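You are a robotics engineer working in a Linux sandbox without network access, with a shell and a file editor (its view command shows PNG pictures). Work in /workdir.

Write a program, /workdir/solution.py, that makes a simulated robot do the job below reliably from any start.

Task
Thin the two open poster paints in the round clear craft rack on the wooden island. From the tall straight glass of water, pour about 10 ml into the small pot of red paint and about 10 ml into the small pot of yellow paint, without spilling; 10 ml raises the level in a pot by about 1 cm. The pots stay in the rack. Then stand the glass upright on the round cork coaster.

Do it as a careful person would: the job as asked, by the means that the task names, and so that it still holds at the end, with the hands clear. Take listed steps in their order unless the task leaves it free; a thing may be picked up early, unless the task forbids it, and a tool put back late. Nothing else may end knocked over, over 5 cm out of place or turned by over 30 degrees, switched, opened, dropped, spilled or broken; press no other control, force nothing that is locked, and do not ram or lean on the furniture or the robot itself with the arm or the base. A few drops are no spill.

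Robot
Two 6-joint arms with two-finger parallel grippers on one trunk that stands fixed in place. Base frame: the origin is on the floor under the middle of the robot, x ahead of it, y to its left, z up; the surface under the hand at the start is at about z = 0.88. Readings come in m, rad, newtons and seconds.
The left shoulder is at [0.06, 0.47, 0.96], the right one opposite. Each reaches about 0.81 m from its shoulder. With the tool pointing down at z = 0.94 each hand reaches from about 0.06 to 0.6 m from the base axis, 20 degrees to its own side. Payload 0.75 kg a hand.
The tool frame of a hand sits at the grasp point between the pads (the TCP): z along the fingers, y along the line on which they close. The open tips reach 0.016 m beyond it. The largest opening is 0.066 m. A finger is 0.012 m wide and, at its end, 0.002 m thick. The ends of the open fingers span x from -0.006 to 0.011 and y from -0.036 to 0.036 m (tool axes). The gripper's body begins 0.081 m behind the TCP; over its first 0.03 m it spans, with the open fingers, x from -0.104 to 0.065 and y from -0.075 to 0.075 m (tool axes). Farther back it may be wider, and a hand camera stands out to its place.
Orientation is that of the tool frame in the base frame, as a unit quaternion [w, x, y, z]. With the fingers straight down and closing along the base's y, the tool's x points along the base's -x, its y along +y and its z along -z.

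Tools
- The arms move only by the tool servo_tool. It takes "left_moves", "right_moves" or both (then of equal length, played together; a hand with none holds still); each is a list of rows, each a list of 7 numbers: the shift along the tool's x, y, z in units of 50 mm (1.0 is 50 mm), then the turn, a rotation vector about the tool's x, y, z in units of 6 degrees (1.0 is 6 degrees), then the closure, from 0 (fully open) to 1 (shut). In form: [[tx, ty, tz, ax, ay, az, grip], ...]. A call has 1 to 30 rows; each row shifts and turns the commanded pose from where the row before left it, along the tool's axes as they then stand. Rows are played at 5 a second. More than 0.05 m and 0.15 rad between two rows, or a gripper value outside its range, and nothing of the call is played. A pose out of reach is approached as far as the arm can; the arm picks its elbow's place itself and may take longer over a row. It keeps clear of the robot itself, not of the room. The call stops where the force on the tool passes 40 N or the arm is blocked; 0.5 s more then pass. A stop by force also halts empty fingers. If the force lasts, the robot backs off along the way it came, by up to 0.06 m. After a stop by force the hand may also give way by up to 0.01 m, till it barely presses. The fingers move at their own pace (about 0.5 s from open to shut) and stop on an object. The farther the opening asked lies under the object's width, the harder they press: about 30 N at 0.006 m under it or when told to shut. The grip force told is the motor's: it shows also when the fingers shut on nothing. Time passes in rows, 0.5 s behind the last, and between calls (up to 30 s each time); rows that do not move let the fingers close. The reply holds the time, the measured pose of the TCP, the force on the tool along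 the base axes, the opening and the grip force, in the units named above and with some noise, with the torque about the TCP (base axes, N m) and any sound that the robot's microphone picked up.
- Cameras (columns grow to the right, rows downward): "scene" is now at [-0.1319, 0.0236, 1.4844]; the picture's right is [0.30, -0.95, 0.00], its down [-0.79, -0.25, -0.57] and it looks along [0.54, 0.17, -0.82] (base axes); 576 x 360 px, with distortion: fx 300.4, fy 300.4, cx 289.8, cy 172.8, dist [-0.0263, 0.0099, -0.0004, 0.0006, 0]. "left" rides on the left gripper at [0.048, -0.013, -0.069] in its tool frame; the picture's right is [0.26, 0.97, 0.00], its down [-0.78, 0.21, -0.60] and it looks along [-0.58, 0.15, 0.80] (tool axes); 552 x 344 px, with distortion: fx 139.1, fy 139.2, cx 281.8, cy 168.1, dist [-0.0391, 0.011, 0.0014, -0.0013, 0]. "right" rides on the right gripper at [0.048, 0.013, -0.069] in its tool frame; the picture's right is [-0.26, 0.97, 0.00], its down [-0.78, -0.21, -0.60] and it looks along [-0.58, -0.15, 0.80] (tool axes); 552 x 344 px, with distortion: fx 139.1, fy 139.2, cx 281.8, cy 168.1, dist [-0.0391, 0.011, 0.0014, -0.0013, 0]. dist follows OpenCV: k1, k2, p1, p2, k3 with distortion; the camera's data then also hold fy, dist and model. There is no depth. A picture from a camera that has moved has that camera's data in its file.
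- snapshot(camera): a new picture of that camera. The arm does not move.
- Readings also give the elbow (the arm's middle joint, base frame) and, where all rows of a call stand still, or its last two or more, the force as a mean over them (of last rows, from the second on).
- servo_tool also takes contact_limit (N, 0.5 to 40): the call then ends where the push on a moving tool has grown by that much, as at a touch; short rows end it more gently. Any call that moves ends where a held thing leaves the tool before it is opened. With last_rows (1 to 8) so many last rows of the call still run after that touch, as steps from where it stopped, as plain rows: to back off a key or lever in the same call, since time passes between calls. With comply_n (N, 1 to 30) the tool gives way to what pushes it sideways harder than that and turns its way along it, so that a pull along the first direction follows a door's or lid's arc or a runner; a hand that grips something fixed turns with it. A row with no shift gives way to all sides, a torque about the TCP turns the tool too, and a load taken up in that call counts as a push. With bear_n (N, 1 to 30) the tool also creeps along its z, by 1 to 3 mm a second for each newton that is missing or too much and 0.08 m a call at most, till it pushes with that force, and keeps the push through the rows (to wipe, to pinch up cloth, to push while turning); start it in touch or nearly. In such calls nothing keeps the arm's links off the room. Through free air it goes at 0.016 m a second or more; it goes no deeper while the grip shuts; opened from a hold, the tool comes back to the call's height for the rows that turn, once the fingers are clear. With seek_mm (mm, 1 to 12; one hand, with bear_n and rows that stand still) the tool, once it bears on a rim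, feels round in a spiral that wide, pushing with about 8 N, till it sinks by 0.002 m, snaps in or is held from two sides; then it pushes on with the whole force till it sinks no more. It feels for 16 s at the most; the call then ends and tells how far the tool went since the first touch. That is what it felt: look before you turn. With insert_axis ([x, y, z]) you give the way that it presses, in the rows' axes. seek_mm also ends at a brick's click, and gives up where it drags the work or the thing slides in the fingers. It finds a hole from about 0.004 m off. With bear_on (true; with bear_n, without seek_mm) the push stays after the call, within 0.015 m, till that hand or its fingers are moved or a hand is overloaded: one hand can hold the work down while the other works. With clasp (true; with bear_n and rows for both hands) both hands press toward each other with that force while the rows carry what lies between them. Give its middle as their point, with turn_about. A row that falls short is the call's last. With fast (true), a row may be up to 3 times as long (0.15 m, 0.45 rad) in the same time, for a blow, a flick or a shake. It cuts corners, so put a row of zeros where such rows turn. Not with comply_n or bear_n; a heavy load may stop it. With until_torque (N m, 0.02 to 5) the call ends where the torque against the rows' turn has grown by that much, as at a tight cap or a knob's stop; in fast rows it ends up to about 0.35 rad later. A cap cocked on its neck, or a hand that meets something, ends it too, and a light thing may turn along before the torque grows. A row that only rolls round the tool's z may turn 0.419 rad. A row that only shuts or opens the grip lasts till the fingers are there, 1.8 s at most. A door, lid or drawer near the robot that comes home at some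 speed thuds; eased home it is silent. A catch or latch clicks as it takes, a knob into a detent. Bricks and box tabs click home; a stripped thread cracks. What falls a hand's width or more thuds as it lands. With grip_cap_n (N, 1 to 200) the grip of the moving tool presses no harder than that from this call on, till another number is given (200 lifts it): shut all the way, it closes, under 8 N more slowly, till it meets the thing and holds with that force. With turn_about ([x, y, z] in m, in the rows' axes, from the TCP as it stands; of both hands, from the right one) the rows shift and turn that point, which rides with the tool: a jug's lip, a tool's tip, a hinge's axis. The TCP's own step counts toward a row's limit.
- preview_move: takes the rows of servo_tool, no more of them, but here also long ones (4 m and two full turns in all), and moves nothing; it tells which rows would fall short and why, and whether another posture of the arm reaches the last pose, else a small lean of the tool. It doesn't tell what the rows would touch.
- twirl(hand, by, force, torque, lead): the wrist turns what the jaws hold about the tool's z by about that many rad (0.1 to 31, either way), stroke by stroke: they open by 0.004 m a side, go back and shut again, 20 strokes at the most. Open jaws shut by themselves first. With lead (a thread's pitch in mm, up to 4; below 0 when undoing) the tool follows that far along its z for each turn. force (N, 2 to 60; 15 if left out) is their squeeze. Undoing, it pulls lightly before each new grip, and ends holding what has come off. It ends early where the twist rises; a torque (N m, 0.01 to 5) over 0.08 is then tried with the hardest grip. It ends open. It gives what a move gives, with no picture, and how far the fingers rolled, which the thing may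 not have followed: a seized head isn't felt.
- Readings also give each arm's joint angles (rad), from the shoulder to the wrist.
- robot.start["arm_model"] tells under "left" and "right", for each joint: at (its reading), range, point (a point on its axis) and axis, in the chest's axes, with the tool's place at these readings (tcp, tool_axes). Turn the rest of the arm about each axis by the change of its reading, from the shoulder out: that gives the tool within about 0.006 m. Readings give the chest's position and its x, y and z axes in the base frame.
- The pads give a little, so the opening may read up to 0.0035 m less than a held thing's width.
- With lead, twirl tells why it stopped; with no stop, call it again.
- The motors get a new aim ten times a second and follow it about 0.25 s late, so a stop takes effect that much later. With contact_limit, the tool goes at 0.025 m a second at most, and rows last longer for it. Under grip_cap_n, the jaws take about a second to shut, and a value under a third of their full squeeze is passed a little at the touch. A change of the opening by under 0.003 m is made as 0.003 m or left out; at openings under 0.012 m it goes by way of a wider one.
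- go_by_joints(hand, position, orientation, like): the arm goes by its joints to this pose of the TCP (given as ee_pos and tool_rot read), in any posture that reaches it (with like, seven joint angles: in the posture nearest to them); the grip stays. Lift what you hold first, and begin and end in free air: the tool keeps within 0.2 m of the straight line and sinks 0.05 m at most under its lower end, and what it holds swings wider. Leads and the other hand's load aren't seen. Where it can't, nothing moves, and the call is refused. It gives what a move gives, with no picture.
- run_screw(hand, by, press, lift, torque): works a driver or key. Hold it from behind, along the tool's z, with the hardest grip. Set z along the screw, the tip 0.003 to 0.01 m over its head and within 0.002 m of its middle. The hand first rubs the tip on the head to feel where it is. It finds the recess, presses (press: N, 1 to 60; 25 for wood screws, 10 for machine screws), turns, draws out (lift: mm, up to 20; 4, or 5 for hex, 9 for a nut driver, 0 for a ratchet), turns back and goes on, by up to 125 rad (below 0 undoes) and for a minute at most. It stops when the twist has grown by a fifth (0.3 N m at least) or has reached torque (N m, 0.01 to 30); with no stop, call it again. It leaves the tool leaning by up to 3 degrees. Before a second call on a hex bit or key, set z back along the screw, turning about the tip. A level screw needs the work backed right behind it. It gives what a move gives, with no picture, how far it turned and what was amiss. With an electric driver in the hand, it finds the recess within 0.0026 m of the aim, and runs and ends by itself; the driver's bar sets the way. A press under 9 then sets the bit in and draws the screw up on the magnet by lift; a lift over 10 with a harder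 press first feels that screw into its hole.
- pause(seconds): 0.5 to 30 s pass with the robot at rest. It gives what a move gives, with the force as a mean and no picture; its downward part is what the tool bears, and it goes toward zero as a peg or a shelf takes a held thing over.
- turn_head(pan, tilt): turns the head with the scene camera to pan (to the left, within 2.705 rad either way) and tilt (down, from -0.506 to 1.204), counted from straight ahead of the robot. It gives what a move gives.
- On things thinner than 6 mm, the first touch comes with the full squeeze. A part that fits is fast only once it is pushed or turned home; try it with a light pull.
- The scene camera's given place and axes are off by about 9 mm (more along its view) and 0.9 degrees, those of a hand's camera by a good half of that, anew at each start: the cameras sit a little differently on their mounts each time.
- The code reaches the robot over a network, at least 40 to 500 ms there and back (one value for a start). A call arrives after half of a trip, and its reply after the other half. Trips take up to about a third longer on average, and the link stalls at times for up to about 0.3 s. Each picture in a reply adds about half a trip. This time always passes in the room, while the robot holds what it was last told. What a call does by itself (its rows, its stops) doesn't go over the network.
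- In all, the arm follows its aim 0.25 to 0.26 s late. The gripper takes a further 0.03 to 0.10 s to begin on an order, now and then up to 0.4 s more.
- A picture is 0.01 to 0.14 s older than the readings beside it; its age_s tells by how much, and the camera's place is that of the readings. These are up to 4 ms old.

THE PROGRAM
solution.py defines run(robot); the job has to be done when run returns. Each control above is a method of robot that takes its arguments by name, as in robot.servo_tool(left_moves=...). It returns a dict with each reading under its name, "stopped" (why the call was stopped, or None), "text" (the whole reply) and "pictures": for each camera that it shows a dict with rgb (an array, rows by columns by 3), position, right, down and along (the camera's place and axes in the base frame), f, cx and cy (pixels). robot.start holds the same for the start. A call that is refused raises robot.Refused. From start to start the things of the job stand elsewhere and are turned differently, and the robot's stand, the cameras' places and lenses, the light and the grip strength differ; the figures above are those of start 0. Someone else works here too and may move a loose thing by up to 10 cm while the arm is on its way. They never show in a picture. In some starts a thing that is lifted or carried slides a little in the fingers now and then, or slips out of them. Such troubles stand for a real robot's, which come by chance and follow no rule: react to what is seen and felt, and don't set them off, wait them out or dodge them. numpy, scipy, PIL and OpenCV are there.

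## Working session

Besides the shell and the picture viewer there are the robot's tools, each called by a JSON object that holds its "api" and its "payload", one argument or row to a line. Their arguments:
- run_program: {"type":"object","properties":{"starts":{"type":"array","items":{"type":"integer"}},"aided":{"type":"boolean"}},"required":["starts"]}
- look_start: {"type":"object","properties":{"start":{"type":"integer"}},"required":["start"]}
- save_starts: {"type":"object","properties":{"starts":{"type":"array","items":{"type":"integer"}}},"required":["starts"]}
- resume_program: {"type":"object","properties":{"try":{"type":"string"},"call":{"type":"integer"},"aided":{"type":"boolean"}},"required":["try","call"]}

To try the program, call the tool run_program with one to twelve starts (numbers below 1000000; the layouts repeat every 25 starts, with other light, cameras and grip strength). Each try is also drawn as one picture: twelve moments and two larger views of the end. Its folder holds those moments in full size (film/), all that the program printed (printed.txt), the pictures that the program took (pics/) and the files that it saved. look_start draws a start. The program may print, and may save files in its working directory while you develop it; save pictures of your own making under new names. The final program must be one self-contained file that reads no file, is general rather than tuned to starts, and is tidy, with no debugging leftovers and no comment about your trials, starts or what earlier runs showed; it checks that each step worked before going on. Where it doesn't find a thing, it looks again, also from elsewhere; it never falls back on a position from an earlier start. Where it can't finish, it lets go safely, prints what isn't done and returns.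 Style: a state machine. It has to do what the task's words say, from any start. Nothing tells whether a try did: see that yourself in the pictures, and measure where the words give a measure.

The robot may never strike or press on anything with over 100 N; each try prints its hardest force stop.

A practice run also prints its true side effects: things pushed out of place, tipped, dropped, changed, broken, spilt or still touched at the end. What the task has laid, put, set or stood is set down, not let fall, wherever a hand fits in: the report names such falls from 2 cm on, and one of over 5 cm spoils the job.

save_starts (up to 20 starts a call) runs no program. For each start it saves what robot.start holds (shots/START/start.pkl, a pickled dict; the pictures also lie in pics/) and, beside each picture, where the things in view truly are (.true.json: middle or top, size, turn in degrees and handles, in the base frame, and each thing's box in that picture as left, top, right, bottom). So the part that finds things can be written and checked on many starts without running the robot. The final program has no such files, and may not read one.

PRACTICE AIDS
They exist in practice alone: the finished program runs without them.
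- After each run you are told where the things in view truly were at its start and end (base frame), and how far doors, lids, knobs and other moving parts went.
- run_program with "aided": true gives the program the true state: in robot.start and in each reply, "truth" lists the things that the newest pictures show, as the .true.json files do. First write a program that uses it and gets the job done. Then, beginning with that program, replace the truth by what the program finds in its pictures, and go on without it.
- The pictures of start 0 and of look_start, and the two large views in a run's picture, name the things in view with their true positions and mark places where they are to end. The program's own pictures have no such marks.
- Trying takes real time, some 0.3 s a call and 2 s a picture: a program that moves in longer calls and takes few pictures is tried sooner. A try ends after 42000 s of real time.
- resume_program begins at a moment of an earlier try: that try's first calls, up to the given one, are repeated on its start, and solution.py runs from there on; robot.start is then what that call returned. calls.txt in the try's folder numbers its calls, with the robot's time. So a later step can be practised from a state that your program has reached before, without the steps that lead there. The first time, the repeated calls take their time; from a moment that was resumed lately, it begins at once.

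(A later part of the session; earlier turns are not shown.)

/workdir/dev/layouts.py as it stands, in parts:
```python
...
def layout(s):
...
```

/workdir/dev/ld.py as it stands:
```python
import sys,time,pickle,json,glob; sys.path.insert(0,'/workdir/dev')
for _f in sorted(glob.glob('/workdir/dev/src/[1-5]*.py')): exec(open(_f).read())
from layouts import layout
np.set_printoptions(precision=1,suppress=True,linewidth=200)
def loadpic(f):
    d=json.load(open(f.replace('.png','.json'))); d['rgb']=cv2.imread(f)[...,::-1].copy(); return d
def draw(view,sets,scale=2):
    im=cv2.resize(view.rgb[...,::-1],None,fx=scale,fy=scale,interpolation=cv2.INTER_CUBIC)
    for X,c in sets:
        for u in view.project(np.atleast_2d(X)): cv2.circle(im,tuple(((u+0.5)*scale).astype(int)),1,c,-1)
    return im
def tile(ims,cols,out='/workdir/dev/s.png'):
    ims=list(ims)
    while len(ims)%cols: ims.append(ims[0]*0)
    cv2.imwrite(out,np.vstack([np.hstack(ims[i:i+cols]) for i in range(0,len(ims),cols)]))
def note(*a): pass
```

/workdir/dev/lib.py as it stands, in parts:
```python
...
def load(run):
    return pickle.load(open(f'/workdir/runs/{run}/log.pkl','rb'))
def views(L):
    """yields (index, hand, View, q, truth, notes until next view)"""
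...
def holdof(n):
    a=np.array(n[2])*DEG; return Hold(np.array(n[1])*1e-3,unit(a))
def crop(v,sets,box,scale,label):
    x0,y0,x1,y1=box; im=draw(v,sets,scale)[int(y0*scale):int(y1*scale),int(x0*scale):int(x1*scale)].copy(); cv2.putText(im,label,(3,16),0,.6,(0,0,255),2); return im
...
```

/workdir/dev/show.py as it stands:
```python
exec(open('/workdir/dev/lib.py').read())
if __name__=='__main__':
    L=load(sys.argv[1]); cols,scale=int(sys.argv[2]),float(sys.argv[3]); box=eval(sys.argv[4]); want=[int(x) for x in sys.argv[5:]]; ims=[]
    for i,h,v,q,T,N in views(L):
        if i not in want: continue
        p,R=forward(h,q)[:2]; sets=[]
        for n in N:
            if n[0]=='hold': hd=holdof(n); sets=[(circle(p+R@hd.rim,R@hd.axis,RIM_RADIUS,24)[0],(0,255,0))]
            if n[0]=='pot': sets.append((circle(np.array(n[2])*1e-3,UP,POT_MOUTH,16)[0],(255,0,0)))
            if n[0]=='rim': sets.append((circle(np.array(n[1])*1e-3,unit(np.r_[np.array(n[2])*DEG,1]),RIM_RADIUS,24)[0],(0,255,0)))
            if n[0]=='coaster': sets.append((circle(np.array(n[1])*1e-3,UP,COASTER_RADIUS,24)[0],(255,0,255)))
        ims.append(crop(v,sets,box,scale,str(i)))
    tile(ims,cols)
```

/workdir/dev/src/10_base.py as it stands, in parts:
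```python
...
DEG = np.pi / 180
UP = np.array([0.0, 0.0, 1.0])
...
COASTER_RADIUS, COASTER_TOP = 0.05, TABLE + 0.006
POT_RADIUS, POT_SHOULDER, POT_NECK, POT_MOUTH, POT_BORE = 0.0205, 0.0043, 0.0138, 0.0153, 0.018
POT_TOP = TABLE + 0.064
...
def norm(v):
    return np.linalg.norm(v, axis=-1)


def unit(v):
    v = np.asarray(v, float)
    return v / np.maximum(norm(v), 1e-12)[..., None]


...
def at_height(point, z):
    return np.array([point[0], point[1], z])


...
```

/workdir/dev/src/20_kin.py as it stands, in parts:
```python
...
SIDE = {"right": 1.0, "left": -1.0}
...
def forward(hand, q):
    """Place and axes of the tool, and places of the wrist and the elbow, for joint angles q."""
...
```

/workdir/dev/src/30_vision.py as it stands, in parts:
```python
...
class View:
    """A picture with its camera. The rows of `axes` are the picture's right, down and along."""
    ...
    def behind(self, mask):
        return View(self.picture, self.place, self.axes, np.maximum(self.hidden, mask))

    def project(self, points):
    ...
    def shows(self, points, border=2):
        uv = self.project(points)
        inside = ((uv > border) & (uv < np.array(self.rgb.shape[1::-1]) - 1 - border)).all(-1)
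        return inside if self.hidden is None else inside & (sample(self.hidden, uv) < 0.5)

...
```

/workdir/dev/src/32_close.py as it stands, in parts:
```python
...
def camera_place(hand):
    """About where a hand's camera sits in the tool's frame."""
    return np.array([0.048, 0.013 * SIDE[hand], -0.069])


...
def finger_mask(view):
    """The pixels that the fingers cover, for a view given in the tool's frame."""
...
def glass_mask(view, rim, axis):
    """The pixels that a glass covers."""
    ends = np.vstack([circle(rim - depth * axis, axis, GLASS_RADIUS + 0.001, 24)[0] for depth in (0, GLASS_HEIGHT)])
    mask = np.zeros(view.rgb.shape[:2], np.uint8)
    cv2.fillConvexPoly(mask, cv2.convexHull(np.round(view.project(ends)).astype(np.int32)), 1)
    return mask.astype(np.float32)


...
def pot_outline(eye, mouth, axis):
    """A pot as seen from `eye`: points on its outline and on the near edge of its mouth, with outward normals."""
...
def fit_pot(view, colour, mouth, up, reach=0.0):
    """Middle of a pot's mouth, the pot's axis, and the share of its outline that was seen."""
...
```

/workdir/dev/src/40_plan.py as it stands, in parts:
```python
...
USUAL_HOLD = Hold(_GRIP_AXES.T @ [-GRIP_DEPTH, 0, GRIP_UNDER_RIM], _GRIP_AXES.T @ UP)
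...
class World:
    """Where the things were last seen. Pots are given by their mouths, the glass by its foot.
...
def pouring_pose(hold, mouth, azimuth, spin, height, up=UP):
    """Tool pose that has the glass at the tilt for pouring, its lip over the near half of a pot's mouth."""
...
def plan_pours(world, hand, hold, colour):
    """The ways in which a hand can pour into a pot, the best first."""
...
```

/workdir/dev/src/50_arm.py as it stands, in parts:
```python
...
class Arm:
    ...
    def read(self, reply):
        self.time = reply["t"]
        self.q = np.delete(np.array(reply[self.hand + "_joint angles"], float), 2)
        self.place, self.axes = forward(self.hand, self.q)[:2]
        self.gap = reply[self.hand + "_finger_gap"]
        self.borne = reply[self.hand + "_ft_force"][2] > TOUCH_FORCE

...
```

View /workdir/dev/s.png

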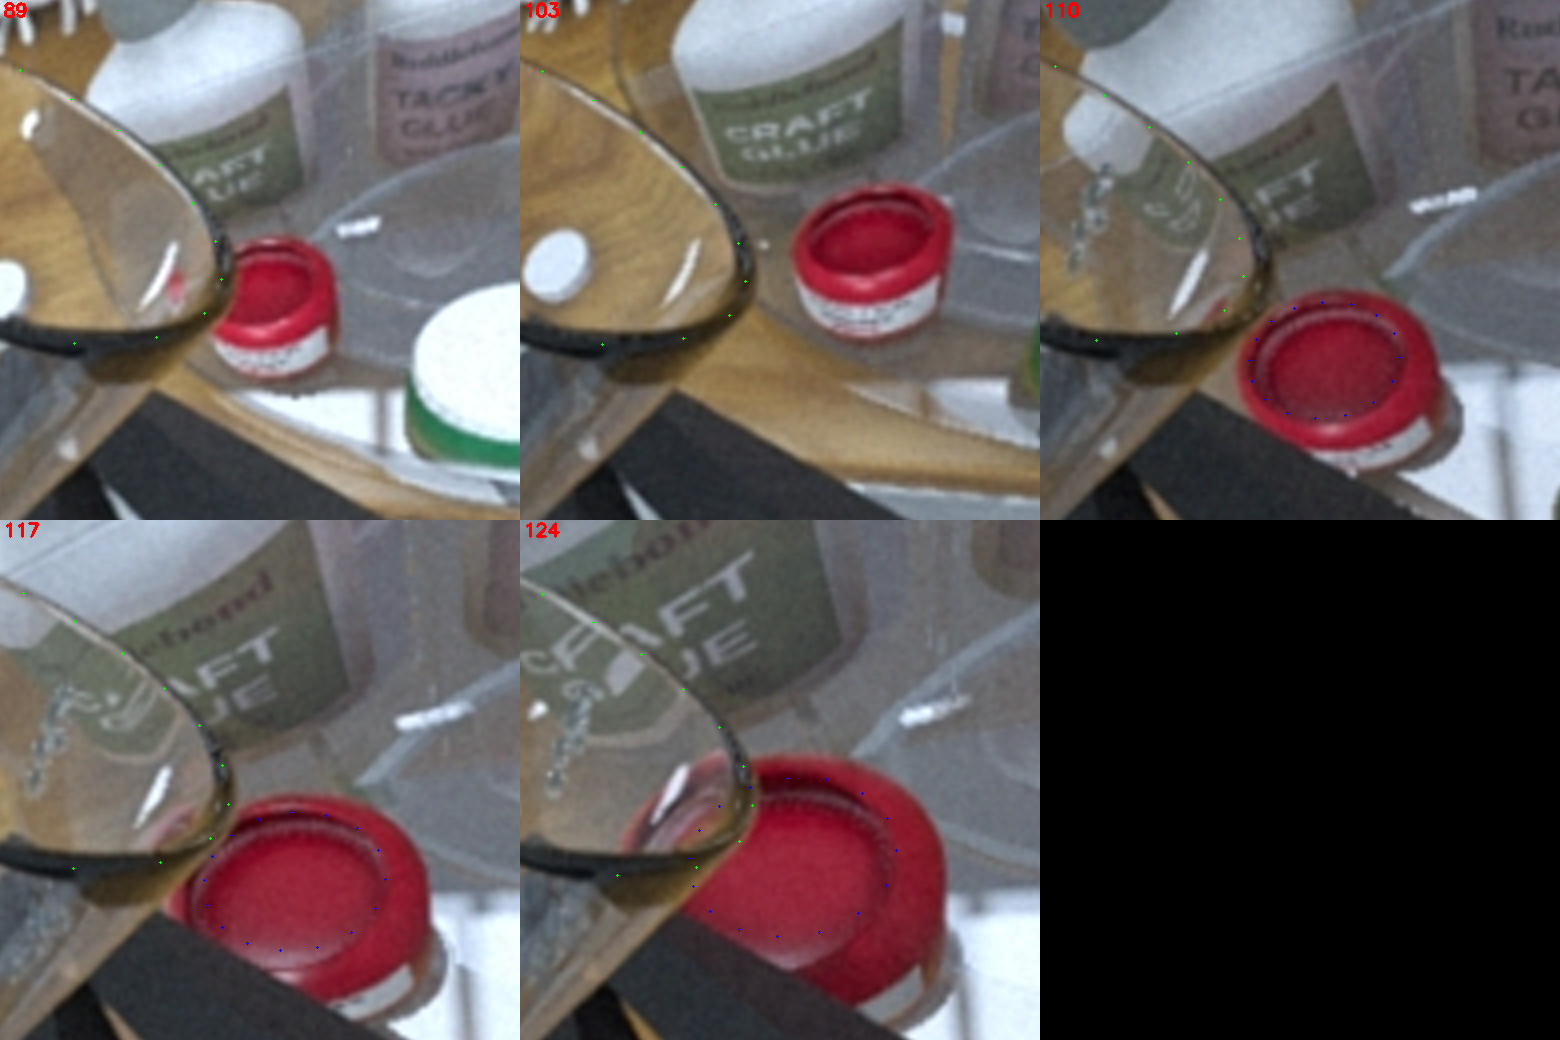

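```bash
cd /workdir; f(){ grep -v -E " (play|route|stance|aside|lower|miss) " runs/018_start$1/say.txt | cut -c1-125; }; echo 7; f 7 | grep -E "STATE|relay|pourer|way|TROUBLE|glass " | head -32; echo 4; f 4 | grep -B4 TROUBLE; echo 24; f 24 | grep -B3 TROUBLE; echo 2;  f 2 | grep -E "coaster|placed"; grep -H borne runs/018*/say.txt | cut -c1-90
```

```text
7
   0.0    0 #2 STATE survey
   6.5    6 #10 glass [ 0.486 -0.206  0.88 ] 0.884
  16.3   17 #24 STATE choose
  16.3   19 #25 pourer red {'right': np.float64(0.00029175976668829005), 'left': np.float64(0.003982515762046431)}
  16.3   19 #26 STATE take
  16.3   21 #27 pourer yellow {'right': np.float64(0.004333966486319298), 'left': np.float64(0.0028481269732936318)}
  60.5   87 #84 STATE choose
  60.5   87 #85 STATE stand_aside
  60.5   87 #86 relay [ 0.356 -0.14   0.889] 0.023 28
  86.3  123 #120 STATE survey
  99.9  137 #131 glass [ 0.378 -0.151  0.88 ] 1.064
  99.9  138 #133 STATE choose
  99.9  138 #134 STATE take
 140.9  196 #190 STATE choose
 140.9  196 #191 STATE stand_aside
 140.9  196 #192 relay [ 0.36  -0.169  0.872] -1.0 6
 140.9  196 #193 TROUBLE no bare place on the table can be reached
 140.9  196 #194 STATE recover
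 140.9  198 #198 STATE choose
 140.9  198 #199 STATE stand_aside
 140.9  198 #200 relay [ 0.36  -0.169  0.872] -1.0 6
 140.9  198 #201 TROUBLE no bare place on the table can be reached
 140.9  198 #202 STATE recover
 140.9  200 #206 STATE choose
 140.9  200 #207 STATE stand_aside
 140.9  200 #208 relay [ 0.36  -0.169  0.872] -1.0 6
 140.9  200 #209 TROUBLE no bare place on the table can be reached
 140.9  200 #210 STATE recover
 140.9  202 #214 STATE choose
 140.9  202 #215 STATE stand_aside
 140.9  202 #216 relay [ 0.36  -0.169  0.872] -1.0 6
 140.9  202 #217 TROUBLE no bare place on the table can be reached
4
 133.5  224 #193 rim [ 284.774 -258.749 1010.951] [ 4.779 -0.967] 0.568 True
 136.1  227 #199 rim [ 283.853 -258.877 1012.455] [ 4.805 -0.768] 0.627 True
 138.4  231 #205 rim [ 283.714 -259.452 1012.747] [ 5.026 -0.974] 0.59 True
 141.7  237 #211 rim [ 284.088 -259.969 1014.621] [ 3.67  -0.904] 0.546 False
 141.7  237 #212 TROUBLE the glass does not stand where it was seen
--
 217.2  331 #307 hold [ 38.214   0.129 -15.522] [ 55.49    0.148 -14.271] 0.644
 217.2  331 #308 pot yellow [ 374.751 -148.032  926.01 ] [ 2.216 -0.165] 0.621
 220.1  336 #314 hold [ 38.139   0.057 -15.609] [ 55.537   0.371 -14.08 ] 0.619
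 220.1  336 #315 pot yellow [ 383.246 -148.859  897.759] [ 1.225 -1.073] 0.273
 220.1  336 #316 TROUBLE the yellow pot was lost from sight
24
  45.9   72 #59 rim [ 434.467  -39.702 1033.318] [-5.507 -1.18 ] 0.573 True
  50.5   77 #65 hold [ 39.962   0.752 -10.675] [ 55.615  -0.284 -13.774] 0.588
  52.9   82 #70 hold [ 40.153   0.433 -11.042] [ 55.696  -0.398 -13.44 ] 0.59
  56.5  100 #73 TROUBLE the left arm was stopped: stopped in row 10 (left hand): the held thing left the tool; the commanded 
  56.5  100 #74 STATE recover
  56.5  100 #75 TROUBLE the glass is not in the fingers
--
  96.3  160 #111 rim [ 436.348  -37.096 1034.98 ] [-3.832 -2.757] 0.419 True
  99.9  166 #116 rim [ 444.387  -46.98  1035.133] [-4.529 -2.571] 0.352 True
 102.8  170 #122 rim [ 458.645  -53.931 1053.072] [-7.497 -0.07 ] 0.228 True
 102.8  170 #123 TROUBLE the glass does not stand where it was seen
--
 188.3  294 #222 hold [ 31.126   1.351 -19.405] [ 54.34    1.365 -18.114] 0.661
 188.3  294 #223 pot red [489.319 267.06  934.648] [-0.509 -0.747] 0.833
 190.9  310 #229 hold [ 29.544   1.026 -22.174] [ 53.061   1.361 -21.575] 0.676
 190.9  310 #230 TROUBLE the glass slid in the fingers
2
  11.7   11 #11 coaster from head [ 0.588 -0.078  0.886] 0.555
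 255.3 1156 #467 coaster from head [ 0.588 -0.078  0.886] 0.575
 298.6 1210 #549 STATE set_on_coaster
 302.4 1216 #556 coaster [584.101 -78.555 894.534] 0.717
 305.9 1221 #562 coaster [587.851 -83.555 894.534] 0.729
 322.0 1240 #592 placed [8.75 1.25 0.  ] 0.737
runs/018_start3/say.txt: 156.6  241 #239 borne 0.025
```

```bash
cd /workdir; sed -n '/#160 /,/#192 /p' runs/018_start7/say.txt | grep -v " play " | cut -c1-150;  python dev/show.py 018_start24 4 0.9 "(60,0,500,344)" 69 99 104 110 115 121 127 221 228; cp dev/s.png dev/s1.png; sed -n '/#70 /,/#123 /p' runs/018_start24/say.txt | cut -c1-200 | grep -v -E "route|stance"; sed -n '/#222 /,/#262 /p' runs/018_start3/say.txt | cut -c1-160
```

```text
  52.9   82 #70 hold [ 40.153   0.433 -11.042] [ 55.696  -0.398 -13.44 ] 0.59
  56.5  100 #72 play left 15 [ 1.101  0.424  1.491 -1.778  0.6   -1.274] [0. 0. 0. 0. 0. 0.] 0.0 stopped in row 10 (left hand): the held thing left the tool; the commanded pose is now the measured one
  56.5  100 #73 TROUBLE the left arm was stopped: stopped in row 10 (left hand): the held thing left the tool; the commanded pose is now the measured one
  56.5  100 #74 STATE recover
  56.5  100 #75 TROUBLE the glass is not in the fingers
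  56.5  100 #76 STATE recover
  56.5  100 #77 STATE survey
  58.5  118 #79 play left 7 [ 1.101  0.353  1.382 -1.532  0.586 -1.564] [ 0.    23.461 11.241 -1.718  4.119  8.221] 0.0 None
  63.0  122 #82 play left 19 [ 0.728  0.169  1.309 -1.012  1.014 -1.04 ] [ -2.5    15.054  15.575   7.615 -13.881   0.887] 0.0 None
  67.4  126 #84 play left 19 [ 0.353 -0.01   1.227 -0.492  1.461 -0.534] [-16.5    11.465  15.241  26.282 -14.881 -11.779] 0.0 None
  71.9  130 #86 play left 19 [-0.021 -0.19   1.157  0.005  1.906 -0.01 ] [-37.5    11.157  22.241  31.282  -8.881 -21.779] 0.0 None
  73.1  132 #89 rack 0.572 0.437 0.293 -0.017
  73.1  132 #90 glass [ 0.44  -0.025  0.88 ] 1.042
  73.1  132 #91 coaster from head [ 0.462 -0.147  0.886] 0.767
  73.1  132 #92 STATE choose
  73.1  132 #93 STATE take
  82.2  142 #97 play left 27 [ 0.611 -0.066  1.295 -0.323  1.431 -1.145] [-13.861 -20.342   5.583  17.323  -4.735  -0.214] 0.0 None
  88.2  147 #99 play left 27 [ 1.192  0.075  1.435 -0.623  0.972 -2.304] [ -3.582 -18.925   0.266   1.406   3.555  -1.082] 0.0 None
  88.2  149 #102 sight [-1.649  0.576  3.824] [-3.315 -2.752] 0.64 True
  94.7  157 #106 play left 13 [ 1.175  0.232  1.721 -1.716  0.784 -1.264] [  3.953 -16.679  -4.973   7.078   7.952  -2.58 ] 0.0 None
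  96.3  158 #108 play left 5 [ 1.152  0.304  1.843 -1.995  0.681 -0.897] [  2.737 -12.541  -8.723   2.019   6.691  -0.229] 0.0 None
  96.3  160 #111 rim [ 436.348  -37.096 1034.98 ] [-3.832 -2.757] 0.419 True
  99.9  164 #113 play left 7 [ 1.159  0.396  1.74  -1.998  0.71  -0.974] [ -1.52  -16.208   3.809   7.887  -3.467  -1.308] 0.0 None
  99.9  166 #116 rim [ 444.387  -46.98  1035.133] [-4.529 -2.571] 0.352 True
  99.9  166 #117 aside [-11.76    4.77   58.251]
 102.8  169 #119 play left 8 [ 1.127  0.482  1.635 -2.021  0.686 -0.979] [  3.675 -16.39    7.853  -2.556   5.697   0.7  ] 0.0 None
 102.8  170 #122 rim [ 458.645  -53.931 1053.072] [-7.497 -0.07 ] 0.228 True
 102.8  170 #123 TROUBLE the glass does not stand where it was seen
 151.2  229 #222 hold [ 37.234  -1.319 -11.577] [ 56.146  -1.205 -11.357] 0.642
 151.2  230 #223 pot red [382.179 158.714 933.776] [ 3.119 -2.326] 0.591
 151.2  230 #224 miss [-3.585  0.139 21.769]
 153.0  232 #226 play left 3 [ 1.197  0.318  1.895 -1.246  1.525 -2.077] [  4.065 -10.011  -4.104  13.273   1.389  18.164] 0.059 None
 153.0  233 #229 hold [ 37.08   -1.039 -11.406] [ 56.122  -1.024 -11.495] 0.655
 153.0  233 #230 pot red [393.786 158.881 912.727] [-3.774  0.384] 0.424
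 153.0  233 #231 miss [-11.133  -1.341  31.773]
 155.4  236 #233 play left 6 [ 1.173  0.37   1.906 -1.276  1.487 -2.   ] [  8.749 -26.367  -7.88    3.93   18.113   2.347] 0.059 None
 156.6  240 #235 play left 3 [ 1.171  0.37   1.908 -1.281  1.487 -1.997] [  6.749 -26.367  -5.88   -9.07   18.113   5.347] 0.059 None
 156.6  241 #238 hold [ 37.026  -1.102 -11.423] [ 56.083  -1.334 -11.649] 0.621
 156.6  241 #239 borne 0.025
 156.6  241 #240 pot red [393.575 157.613 923.452] [-3.367 -0.087] 0.424
 156.6  241 #241 miss [ 0.223  0.594 -7.577]
 158.4  245 #243 play left 3 [ 1.166  0.349  1.902 -1.262  1.466 -2.033] [ 2.894 24.818 15.678  3.526 -0.984 22.956] 0.059 None
 159.6  247 #245 play left 3 [ 1.175  0.346  1.897 -1.257  1.484 -2.026] [  1.04   22.83   17.461   6.779 -10.082  14.748] 0.059 None
 159.6  247 #248 hold [ 37.015  -0.921 -11.364] [ 56.078  -0.804 -11.721] 0.634
 159.6  248 #249 pot red [392.138 157.866 924.322] [-2.079 -0.404] 0.409
 159.6  248 #250 miss [-0.503 -1.436 -1.038]
 159.6  248 #251 STATE pour
 159.6  249 #254 dry red 62.139 [-0.171  0.211]
 162.2  251 #256 play left 6 [ 1.175  0.293  1.861 -1.248  1.515 -2.114] [ 1.04  27.008 11.153  9.667 -6.439 20.353] 0.059 None
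 164.3  254 #258 play left 8 [ 1.278  0.143  1.833 -1.203  1.662 -2.126] [-0.828 24.951 10.107  9.621 -3.924 16.849] 0.059 None
 164.3  254 #259 STATE choose
 164.3  254 #260 STATE stand_aside
 164.3  254 #261 relay [ 0.327 -0.067  0.862] 0.024 33
 164.3  254 #262 route left [ 1.278  0.143  1.833 -1.203  1.662 -2.126] [array([ 1.404,  0.209,  1.573, -1.483,  1.255, -1.79 ]), array([ 1.37 ,  0.436,  1.449,
```

View /workdir/dev/s1.png

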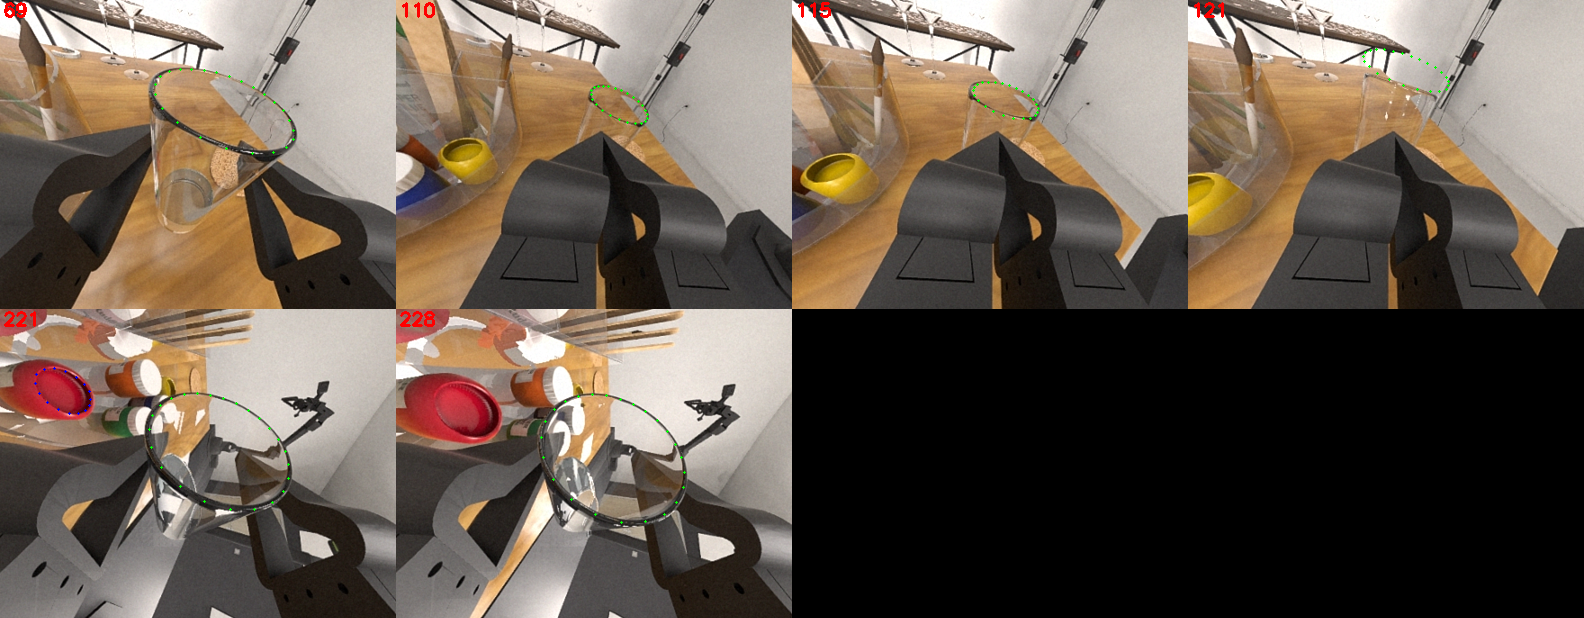

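```bash
cd /workdir; awk '{n=substr($3,2)+0} n>130&&n<193' runs/018_start7/say.txt | grep -v -E " (play|route) " | cut -c1-150
cat > dev/ptest.py <<'E'
# refits the pot along every aim sequence of the given runs; draws the last frames
exec(open('/workdir/dev/lib.py').read())
from multiprocessing import Pool
def seqs(r):
    out=[]; cur=None
    for i,h,v,q,T,N in views(load(r)):
        H=[n for n in N if n[0]=='hold']; S=[n for n in N if n[0]=='sight pot']; P=[n for n in N if n[0]=='pot']
        if S: cur=None
        if P and H:
            if cur is None: cur=[]; out.append((r,P[0][1],np.array(P[0][2])*1e-3,cur))
            p,R=forward(h,q)[:2]; hd=holdof(H[0])
            v.hidden=finger_mask(View(v.picture,(v.place-p)@R,v.axes@R))
            cur.append((i,v,p+R@hd.rim,R@hd.axis,P[0]))
    return out
def one(s):
    r,colour,mouth,fr=s; up=UP; txt=[]; ims=[]
    for i,v,rim,ax,P in fr:
        v=v.behind(glass_mask(v,rim,ax))
        mouth,axis,seen=fit_pot(v,colour,mouth,up,0.015)
        sideways=unit(np.cross(UP,mouth-v.place)); up=unit(up+0.4*((axis-up)@sideways)*sideways)
        d=v.place-mouth
        txt.append('%s %s %d was %s %.2f now %s %s %.2f rng %.0f el %.0f'%(r,colour[0],i,np.array(P[2]),P[4],mouth*1e3,axis[:2]/DEG,seen,norm(d)*1e3,np.arcsin(d[2]/norm(d))/DEG))
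        pts=pot_outline(v.place,mouth,axis)[0]; ok=v.shows(pts); u=v.project(mouth); x,y=np.clip(u,65,[552-65,344-65]).astype(int)
        ims.append(crop(v,[(pts[ok],(0,255,0)),(pts[~ok],(255,0,0))],(x-65,y-65,x+65,y+65),3,r[4:]+' %d'%i))
    return txt,ims
if __name__=='__main__':
    S=[]
    for r in [x.split('/')[-2] for p in sys.argv[1:] for x in sorted(glob.glob(f'/workdir/runs/{p}*/log.pkl'))]:
        q=seqs(r); S+=[[s for s in q if s[1]==c][k] for c in ('red','yellow') for k in (0,) if any(s[1]==c for s in q)]
    with Pool(2) as p: R=p.map(one,S)
    for t,_ in R: print('\n'.join(t[:1]+[' '*12+x[12:] for x in t[1:5]]))
    tile([im[min(len(im)-1,3)] for _,im in R],4)
E
python dev/ptest.py 018
```

```text
  99.9  137 #131 glass [ 0.378 -0.151  0.88 ] 1.064
  99.9  138 #132 coaster from head [ 0.606 -0.26   0.886] 0.573
  99.9  138 #133 STATE choose
  99.9  138 #134 STATE take
  99.9  140 #135 stance Stance(azimuth=np.float64(-0.6108652381980153), flip=np.float64(1.0), before=array([ 1.364,  0.531,  1.438, -1.209,  1.848, -1
 111.3  152 #143 sight [-15.986  -1.491 -17.628] [ 1.169 -3.356] 0.62 True
 111.3  153 #144 stance Stance(azimuth=np.float64(-0.6981317007977318), flip=np.float64(1.0), before=array([ 1.375,  0.583,  1.347, -1.173,  1.947, -1
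 115.6  159 #150 rim [ 359.541 -165.606 1017.586] [ 0.322 -2.754] 0.608 True
 120.3  165 #155 rim [ 359.564 -168.515 1018.818] [ 0.362 -2.86 ] 0.588 True
 120.3  165 #156 aside [-3.625  1.674 46.202]
 123.3  169 #161 rim [ 359.473 -168.945 1019.702] [ 0.398 -3.742] 0.605 True
 123.3  169 #162 aside [-5.395  1.06  28.552]
 126.1  174 #167 rim [ 359.259 -168.233 1020.833] [ 0.427 -3.561] 0.617 True
 126.1  174 #168 aside [-3.525 -0.085 16.68 ]
 129.4  180 #173 rim [ 359.751 -168.588 1021.257] [ 0.673 -3.924] 0.62 True
 129.4  180 #174 aside [ 0.044 -0.535 -2.973]
 134.0  186 #179 hold [ 38.745   0.354 -11.389] [ 56.032   0.685 -11.946] 0.676
 136.7  190 #184 hold [ 38.819   0.404 -11.525] [ 56.037   0.709 -11.922] 0.656
 140.9  196 #189 hold [ 38.708   0.414 -11.452] [ 55.984   0.738 -12.167] 0.641
 140.9  196 #190 STATE choose
 140.9  196 #191 STATE stand_aside
 140.9  196 #192 relay [ 0.36  -0.169  0.872] -1.0 6
018_start12 r 187 was [330.9  -6.5 941.7] 0.82 now [330.9  -6.5 941.8] [2.3 2.1] 0.82 rng 155 el 62
            r 194 was [329.8  -4.9 941.9] 0.62 now [329.8  -4.9 941.9] [3.3 2. ] 0.62 rng 117 el 61
            r 201 was [330.5  -4.9 942.4] 0.64 now [330.5  -4.9 942.3] [4.1 2.1] 0.64 rng 101 el 57
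            r 210 was [329.9  -4.5 942.1] 0.61 now [329.9  -4.5 942.1] [3.3 1.9] 0.61 rng 92 el 55
018_start12 y 238 was [ 340.  -143.3  937.4] 0.79 now [ 340.  -143.3  937.4] [-1.   2.3] 0.79 rng 169 el 67
            y 245 was [ 340.8 -142.5  937.5] 0.52 now [ 340.6 -142.5  938.1] [-0.1  2.4] 0.47 rng 131 el 66
            y 252 was [ 338.5 -142.3  945.1] 0.47 now [ 341.1 -141.9  937.6] [0.9 2.5] 0.44 rng 112 el 64
            y 259 was [ 342.3 -141.9  935.3] 0.44 now [ 340.9 -142.   938.5] [1.6 2.9] 0.44 rng 113 el 64
            y 268 was [ 339.  -141.7  945. ] 0.47 now [ 341.3 -141.6  938.8] [1.4 2.8] 0.39 rng 103 el 63
018_start17 r 214 was [384.7 215.6 939.1] 0.82 now [384.7 215.6 939.2] [-1.6  0.1] 0.82 rng 167 el 64
            r 221 was [382.3 213.8 940. ] 0.68 now [382.3 213.8 940. ] [-1.2 -4.6] 0.68 rng 128 el 62
            r 228 was [381.  212.5 938.9] 0.68 now [381.  212.5 938.9] [-1.2 -4.5] 0.68 rng 114 el 59
            r 235 was [380.9 211.7 939. ] 0.64 now [380.9 211.7 939. ] [-0.9 -6. ] 0.64 rng 107 el 57
018_start17 y 411 was [355.   70.6 946. ] 0.77 now [355.   70.6 946. ] [  0.8 -12.6] 0.77 rng 164 el 62
            y 418 was [356.5  72.2 944.5] 0.74 now [356.5  72.2 944.5] [ 2.2 -8.5] 0.74 rng 126 el 60
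            y 425 was [355.6  74.  942.8] 0.70 now [355.6  74.  942.8] [ 2.2 -6.9] 0.70 rng 109 el 58
            y 434 was [355.7  74.1 943.4] 0.70 now [355.7  74.1 943.4] [ 0.8 -7.2] 0.70 rng 99 el 53
            y 441 was [356.6  73.8 942.8] 0.73 now [356.6  73.8 942.8] [ 1.1 -6.9] 0.73 rng 100 el 55
018_start2 r 110 was [417.5 250.8 947.7] 0.58 now [417.2 250.8 948.4] [3.1 5. ] 0.56 rng 172 el 70
             117 was [420.  251.7 932. ] 0.42 now [415.2 252.  943. ] [-0.5  2.5] 0.39 rng 134 el 70
             124 was [422.4 251.6 923.5] 0.33 now [413.8 253.1 941.4] [0.2 2.7] 0.35 rng 104 el 68
018_start2 y 383 was [399.9 102.3 941.5] 0.82 now [399.9 102.3 941.6] [2.1 3.7] 0.82 rng 155 el 65
             390 was [399.1 105.9 939.6] 0.70 now [399.1 105.9 939.6] [2.5 3.2] 0.70 rng 115 el 64
             397 was [398.9 107.4 939.3] 0.70 now [398.9 107.4 939.3] [4.4 2.9] 0.70 rng 99 el 60
             404 was [398.9 107.1 939.2] 0.59 now [398.9 107.1 939.2] [7.1 2.7] 0.59 rng 92 el 57
018_start24 r 221 was [489.3 267.1 934.6] 0.83 now [489.3 267.1 934.7] [-0.5 -0.8] 0.83 rng 150 el 67
018_start24 y 404 was [481.7 119.2 948.5] 0.85 now [481.6 119.2 948.5] [-2.8 -2.5] 0.83 rng 152 el 65
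            y 411 was [480.2 116.1 949.2] 0.64 now [480.  116.2 949.3] [-0.4 -3. ] 0.65 rng 111 el 63
            y 418 was [478.6 114.1 949.6] 0.59 now [478.4 114.3 949.9] [ 0.3 -3. ] 0.56 rng 96 el 60
            y 425 was [479.2 113.  948.8] 0.56 now [479.  113.1 948.9] [ 0.8 -3.8] 0.56 rng 90 el 56
018_start3 r 214 was [380.9 160.5 932.4] 0.85 now [380.9 160.5 932.4] [ 1.1 -1.7] 0.85 rng 170 el 65
             221 was [382.2 158.7 933.8] 0.59 now [380.9 158.6 936.6] [ 3.1 -3.2] 0.58 rng 126 el 67
             228 was [393.8 158.9 912.7] 0.42 now [383.  158.3 937.1] [ 5.8 -3.6] 0.48 rng 113 el 65
             237 was [393.6 157.6 923.5] 0.42 now [387.7 157.7 936.8] [ 4. -3.] 0.45 rng 92 el 63
             247 was [392.1 157.9 924.3] 0.41 now [387.7 157.7 934.8] [ 3.9 -3.3] 0.45 rng 103 el 65
018_start3 y 384 was [400.8   0.2 951. ] 0.70 now [400.8   0.2 951. ] [-1.1 -8.9] 0.70 rng 175 el 63
             391 was [398.5   0.5 948. ] 0.61 now [398.5   0.5 948.1] [-3.  -4.1] 0.61 rng 130 el 63
             398 was [397.7   1.  947.3] 0.59 now [397.7   1.  947.3] [-2.9 -3.5] 0.59 rng 115 el 61
             407 was [395.7   0.9 946.3] 0.68 now [395.7   0.9 946.3] [-3.1 -3.7] 0.68 rng 105 el 57
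018_start4 r 92 was [362.9 -12.5 934.4] 0.83 now [362.9 -12.5 934.4] [4.  0.9] 0.82 rng 148 el 69
             99 was [363.3 -14.1 934.7] 0.59 now [363.3 -14.1 934.7] [8.4 1.3] 0.59 rng 114 el 69
             106 was [364.2 -15.5 934.8] 0.55 now [364.2 -15.5 934.8] [8.9 2.1] 0.55 rng 98 el 66
             113 was [364.3 -16.2 935.1] 0.55 now [364.3 -16.2 935.1] [9.3 2.8] 0.55 rng 89 el 63
018_start4 y 306 was [ 374.8 -148.   926. ] 0.62 now [ 374.4 -148.1  926.6] [ 2.  -0.3] 0.56 rng 171 el 68
             313 was [ 383.2 -148.9  897.8] 0.27 now [ 375.2 -150.3  927.5] [ 1.2 -1.1] 0.29 rng 129 el 70
```

View /workdir/dev/s.png

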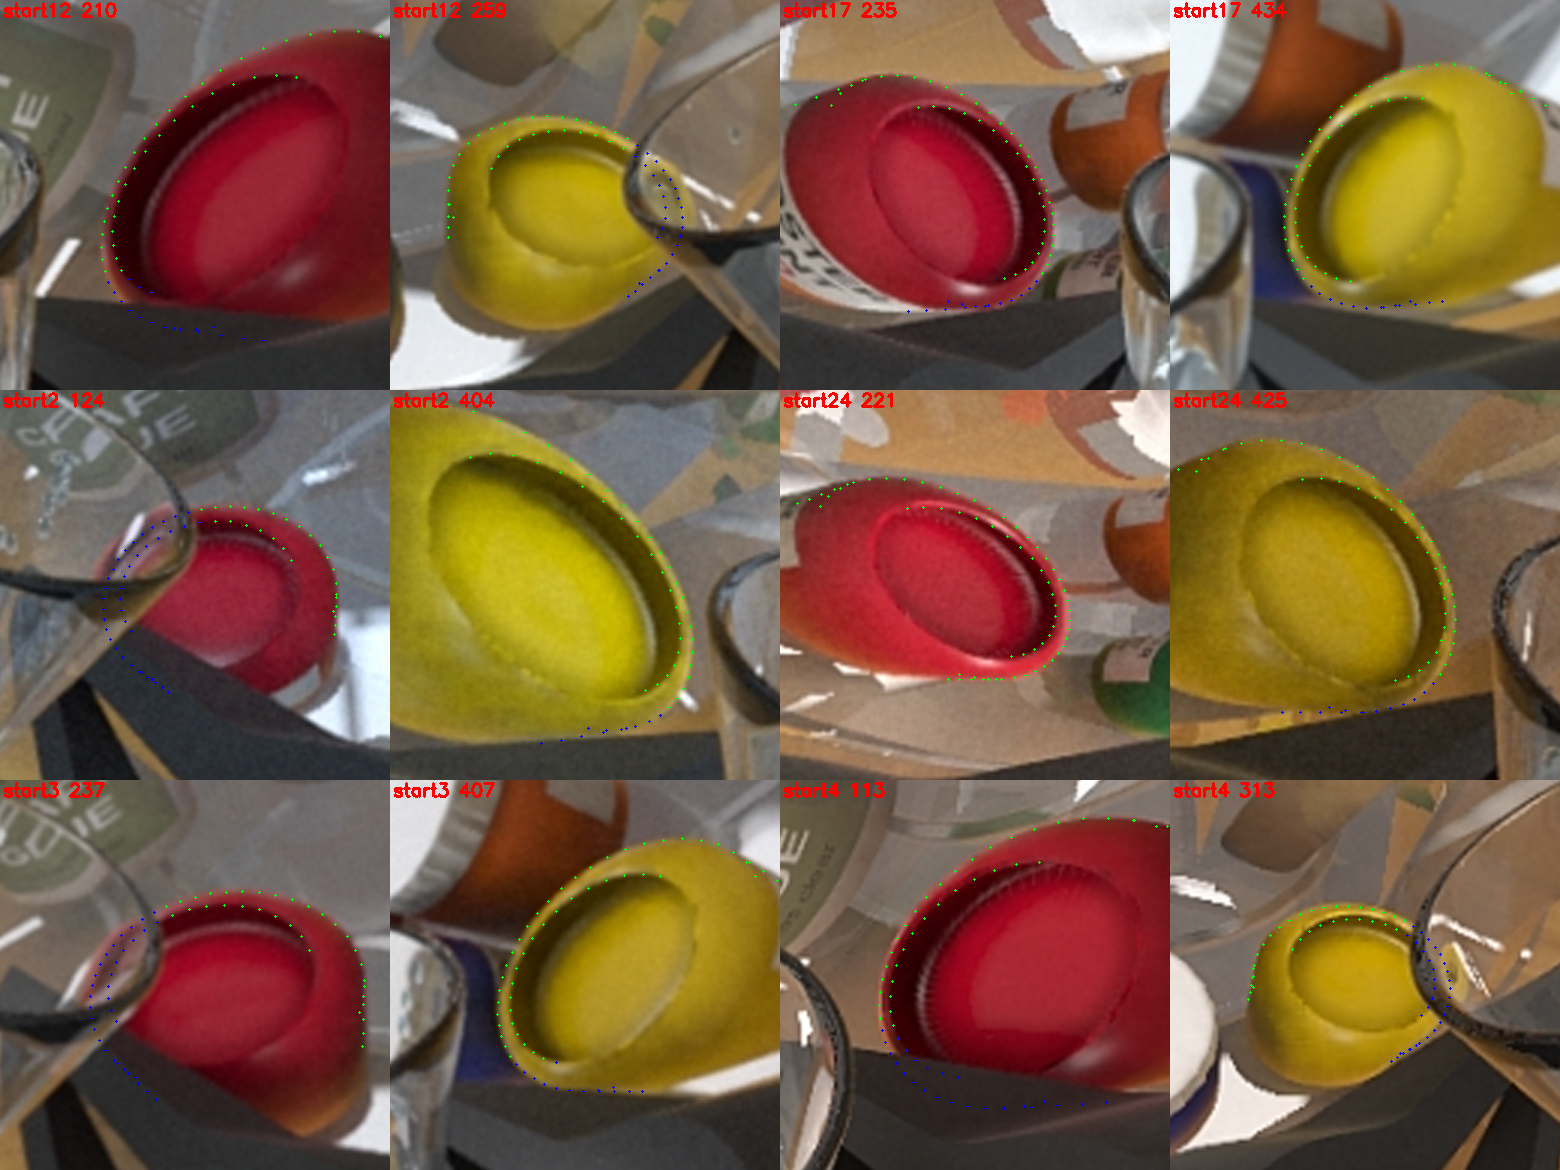

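```bash
cd /workdir; cat dev/plantest.py dev/layouts.py | head -70; cat dev/band2.py | head -60
```

```text
exec(open('/workdir/dev/ld.py').read())
for s in range(25):
    L=layout(s); w=World({c:at_height(L[c],POT_TOP) for c in('red','yellow')},0); G=at_height(L['glass'],TABLE); w.coaster=at_height(L['coaster'],COASTER_TOP)
    out=[]; t=time.time()
    for h,c in(('right','red'),('left','red'),('right','yellow')):
        P=plan_pours(w,h,USUAL_HOLD,c)
        if P:
            p=P[0]; pl,ax=pouring_pose(USUAL_HOLD,w.pots[c],p.azimuth,p.spin,p.height)
            Q=[inverse(h,pl,tilted(USUAL_HOLD,ax,t_),p.flip)[0] for t_ in (READY_TILT,POUR_TILT,POUR_TILT+4*DEG)]; room=w.clearance(h,np.array(Q),USUAL_HOLD,(c,)).min()
        out.append('%s%s '%(h[0],c[0])+('%4d %3d h%2d r%2d v%2d o%2d %4.1f'%(p.azimuth/DEG,p.spin/DEG,p.height*1e3+.1,room*1e3,past_finger(h,pl,tilted(USUAL_HOLD,ax,READY_TILT),w.pots[c])*1e3,outreach(Q[0])[1]*100,p.score*1e3) if P else ' '*29))
    for h,f in(('right',G),('left',G),('right',w.coaster)):
        S=plan_stances(w,h,USUAL_HOLD,f)
        out.append(h[0]+' '+('%4d %2d'%(S[0].azimuth/DEG,S[0].score*1e3) if S else ' '*7))
    print('%2d'%s,'|'.join(out),'%.1f'%(time.time()-t))
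import json,glob,numpy as np
def layout(s):
    T=[]
    for f in glob.glob(f'/workdir/shots/{s}/pics/*.true.json'): T+=json.load(open(f))['things']
    def all_(n):
        out=[]
        for t in T:
            if t['name']==n and not any(np.allclose(t['centre'],o) for o in out): out.append(np.array(t['centre']))
        return out
    pots=all_('poster paint pot'); lids=[l for l in all_('paint pot lid') if l[2]>0.93]
    op=[p for p in pots if not any(np.linalg.norm(p[:2]-l[:2])<0.01 for l in lids)]
    op.sort(key=lambda p:p[1])
    g=all_('tall glass'); c=all_('coaster')
    return dict(yellow=op[0] if op else None,red=op[-1] if len(op)>1 else None,glass=g[0] if g else None,coaster=c[0] if c else None,loose=[l for l in all_('paint pot lid') if l[2]<0.9],all=T)
if __name__=='__main__':
    for s in range(25):
        L=layout(s); R=np.array([0.06,-0.47]); Lf=np.array([0.06,0.47])
        print(s,' '.join('%s %s R%.2f L%.2f |'%(k[0],np.round(L[k][:2],3),np.linalg.norm(L[k][:2]-R),np.linalg.norm(L[k][:2]-Lf)) if L[k] is not None else k+' ?' for k in('yellow','red','glass','coaster')))
    names={}
    for s in range(25):
        for t in layout(s)['all']: names.setdefault(t['name'],set()).add(s)
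    for n in names: print(n,len(names[n]))
exec(open('/workdir/dev/lib.py').read())
runs=[r.split('/')[-2] for p in sys.argv[1:] for r in sorted(glob.glob(f'/workdir/runs/{p}*/log.pkl'))]
D=[]
for k,r in enumerate(runs):
    L=load(r); last={}
    for e in L:
        if e[0]=='note' and e[1][0]=='play':
            _,h,n,q,lag,gap,st=e[1]; q=np.array(q); lag=np.array(lag)
            if h in last and not st:
                p,R,w,el=forward(h,q); s=shoulder(h); d=heading(SIDE[h]*q[0]); held=gap<0.064
                D.append((k,(el-s)@d,(w-el)@d,(p-w)@d,held,*(q-last[h]),*lag))
            last[h]=q
D=np.array(D); np.set_printoptions(precision=1)
for c in (1,2):
  for sg in (1,-1):
    m=(sg*D[:,5+c]>0.002)&(np.abs(D[:,11+c])<90); d=D[m]
    A=np.column_stack([np.ones(len(d)),d[:,1:4],d[:,4]*d[:,c:4].sum(1)]); y=d[:,11+c]
    x=least_squares(lambda x:A@x-y,np.zeros(5),loss='soft_l1',f_scale=3).x; r=y-A@x
    print('q%d'%(c+1),sg,x,'mad',np.median(np.abs(r)).round(1),[np.median(r[d[:,0]==k]).round(0) for k in range(len(runs))], 'far',np.c_[d[:,1:4].sum(1)*100,r][d[:,1:4].sum(1)>0.65].T)
```

```bash
cd /workdir; cat > /tmp/t.py <<'E'
exec(open('/workdir/dev/ld.py').read())
def elev(h,c,w,p):
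    pl,ax=pouring_pose(USUAL_HOLD,w.pots[c],p.azimuth,p.spin,p.height); d=pl+ax@camera_place(h)-w.pots[c]
    return np.arctan2(d[2],norm(d[:2])+POT_MOUTH)/DEG
for s in range(25):
    L=layout(s); w=World({c:at_height(L[c],POT_TOP) for c in('red','yellow')},0); w.coaster=at_height(L['coaster'],COASTER_TOP)
    out=[]
    for h,c in(('right','red'),('left','red'),('right','yellow'),('left','yellow')):
        P=plan_pours(w,h,USUAL_HOLD,c); t=h[0]+c[0]
        for sg in (1,-1):
            Q=[p for p in P if p.spin*sg*SIDE[h]>0]
            t+=' %4d %2d h%2d e%2d %4.1f;'%(Q[0].azimuth/DEG,abs(Q[0].spin/DEG)+.1,Q[0].height*1e3+.1,elev(h,c,w,Q[0]),Q[0].score*1e3) if Q else ' '*21+';'
        out.append(t)
    print('%2d'%s,'|'.join(out))
E
python /tmp/t.py
```

```text
 0 rr                     ;                     ;|lr    4 75 h25 e40  4.0;  -72 75 h25 e53  3.7;|ry    0 70 h25 e42  3.3;   96 75 h13 e48 -3.5;|ly   72 70 h21 e41  4.3;                     ;
 1 rr                     ;                     ;|lr    4 75 h25 e40  4.0;  -92 75 h25 e53  3.7;|ry    0 70 h25 e42  3.3;   88 75 h17 e50  0.8;|ly   72 70 h21 e41  4.3;                     ;
 2 rr                     ;                     ;|lr    4 70 h25 e42  3.3;  -68 70 h25 e55  3.3;|ry    0 70 h25 e42  1.2;                     ;|ly   72 70 h21 e41  4.3;                     ;
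 3 rr  -16 70 h33 e46 -11.6;                     ;|lr    4 75 h25 e40  4.0;  -92 75 h25 e53  3.7;|ry    0 70 h25 e42  3.3;   72 70 h21 e54  4.3;|ly   72 70 h21 e41  4.3;                     ;
 4 rr  -96 75 h25 e40  4.0;                     ;|lr    4 75 h25 e40  4.0;  -76 75 h25 e53  3.7;|ry    0 70 h25 e42  3.3;   72 70 h21 e54  4.3;|ly                     ;                     ;
 5 rr                     ;                     ;|lr    4 75 h25 e40  4.0;  -92 75 h25 e53  3.7;|ry    0 70 h25 e42  3.3;   72 70 h21 e54  2.6;|ly   72 70 h21 e41  4.3;                     ;
 6 rr                     ;                     ;|lr    4 75 h25 e40  4.0;  -92 75 h25 e53  3.7;|ry    0 70 h25 e42  3.3;   80 75 h21 e51  1.6;|ly   72 70 h21 e41  4.2;                     ;
 7 rr  -68 75 h25 e40  1.3;                     ;|lr    4 75 h25 e40  4.0;  -76 75 h25 e53  3.7;|ry    0 70 h25 e42  3.3;   72 70 h21 e54  4.3;|ly   72 70 h21 e41  2.7;                     ;
 8 rr  -96 75 h25 e40  4.0;                     ;|lr    4 75 h25 e40  4.0;  -76 75 h25 e53  3.7;|ry    0 70 h25 e42  3.3;   72 70 h21 e54  4.3;|ly                     ;                     ;
 9 rr  -68 75 h25 e40  0.8;                     ;|lr    4 75 h25 e40  4.0;  -76 75 h25 e53  3.7;|ry    0 70 h25 e42  3.3;   72 70 h21 e54  4.3;|ly   72 70 h21 e41  4.3;                     ;
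10 rr                     ;                     ;|lr    4 75 h25 e40  4.0;  -92 75 h25 e53  3.7;|ry    0 70 h25 e42  3.3;   88 75 h17 e50 -0.2;|ly   72 70 h21 e41  4.3;                     ;
11 rr  -68 75 h25 e40  0.8;                     ;|lr    4 75 h25 e40  4.0;  -76 75 h25 e53  3.7;|ry    0 70 h25 e42  3.3;   72 70 h21 e54  4.3;|ly   52 70 h33 e46 -5.5;                     ;
12 rr  -96 75 h25 e40  4.0;                     ;|lr    4 75 h25 e40  4.0;  -76 75 h25 e53  3.7;|ry    0 70 h25 e42  3.3;   72 70 h21 e54  4.3;|ly                     ;                     ;
13 rr                     ;                     ;|lr    4 75 h25 e40  4.0;  -92 75 h25 e53  3.7;|ry    0 70 h25 e42  3.3;   80 75 h21 e51  2.3;|ly   72 70 h21 e41  4.3;                     ;
14 rr  -20 70 h33 e46 -11.1;                     ;|lr    4 75 h21 e38  4.4;  -96 80 h25 e50  3.7;|ry    0 70 h25 e42  3.3;   72 70 h21 e54  4.3;|ly   72 70 h21 e41  2.1;                     ;
15 rr                     ;                     ;|lr    4 75 h25 e40  4.0;  -92 75 h25 e53  3.7;|ry    0 70 h25 e42  3.3;   72 70 h21 e54  4.3;|ly   72 70 h21 e41  4.3;                     ;
16 rr  -16 70 h33 e46 -10.5;                     ;|lr    4 75 h25 e40  4.0;  -76 75 h25 e53  3.7;|ry    0 70 h25 e42  3.3;   72 70 h21 e54  4.3;|ly   72 70 h21 e41  2.0;                     ;
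17 rr                     ;                     ;|lr   12 75 h29 e42  0.8;  -52 70 h33 e57 -2.9;|ry    0 70 h25 e42  3.3;   88 75 h17 e50  0.8;|ly   72 70 h21 e41  4.3;                     ;
18 rr  -92 75 h25 e40  4.0;                     ;|lr    4 75 h25 e40  4.0;  -76 75 h25 e53  3.7;|ry    0 70 h25 e42  3.3;   72 70 h21 e54  4.3;|ly                     ;                     ;
19 rr  -68 75 h25 e40 -0.1;                     ;|lr    4 75 h25 e40  4.0;  -76 75 h25 e53  3.7;|ry    0 70 h25 e42  3.3;   72 70 h21 e54  4.3;|ly                     ;                     ;
20 rr  -84 75 h25 e40  4.0;                     ;|lr    4 75 h25 e40  4.0;  -76 75 h25 e53  3.7;|ry    0 70 h25 e42  3.3;   72 70 h21 e54  4.3;|ly   64 70 h25 e42 -1.9;                     ;
21 rr                     ;                     ;|lr    4 75 h25 e40  4.0;  -92 75 h25 e53  3.7;|ry    0 70 h25 e42  3.3;   88 75 h17 e50  0.8;|ly   72 70 h21 e41  4.3;                     ;
22 rr                     ;                     ;|lr    4 75 h25 e40  4.0;  -80 75 h25 e53  3.7;|ry    0 70 h25 e42  2.8;   92 75 h17 e50 -2.5;|ly   72 70 h21 e41  4.3;                     ;
23 rr  -84 75 h25 e40  4.0;                     ;|lr    4 75 h25 e40  4.0;  -76 75 h25 e53  3.7;|ry    0 70 h25 e42  3.3;   72 70 h21 e54  4.3;|ly   72 70 h21 e41  4.3;                     ;
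24 rr                     ;                     ;|lr   12 75 h29 e42  2.5;  -64 70 h17 e52 -2.6;|ry   -4 80 h33 e41 -4.6;                     ;|ly   72 70 h21 e41  3.7;                     ;
```

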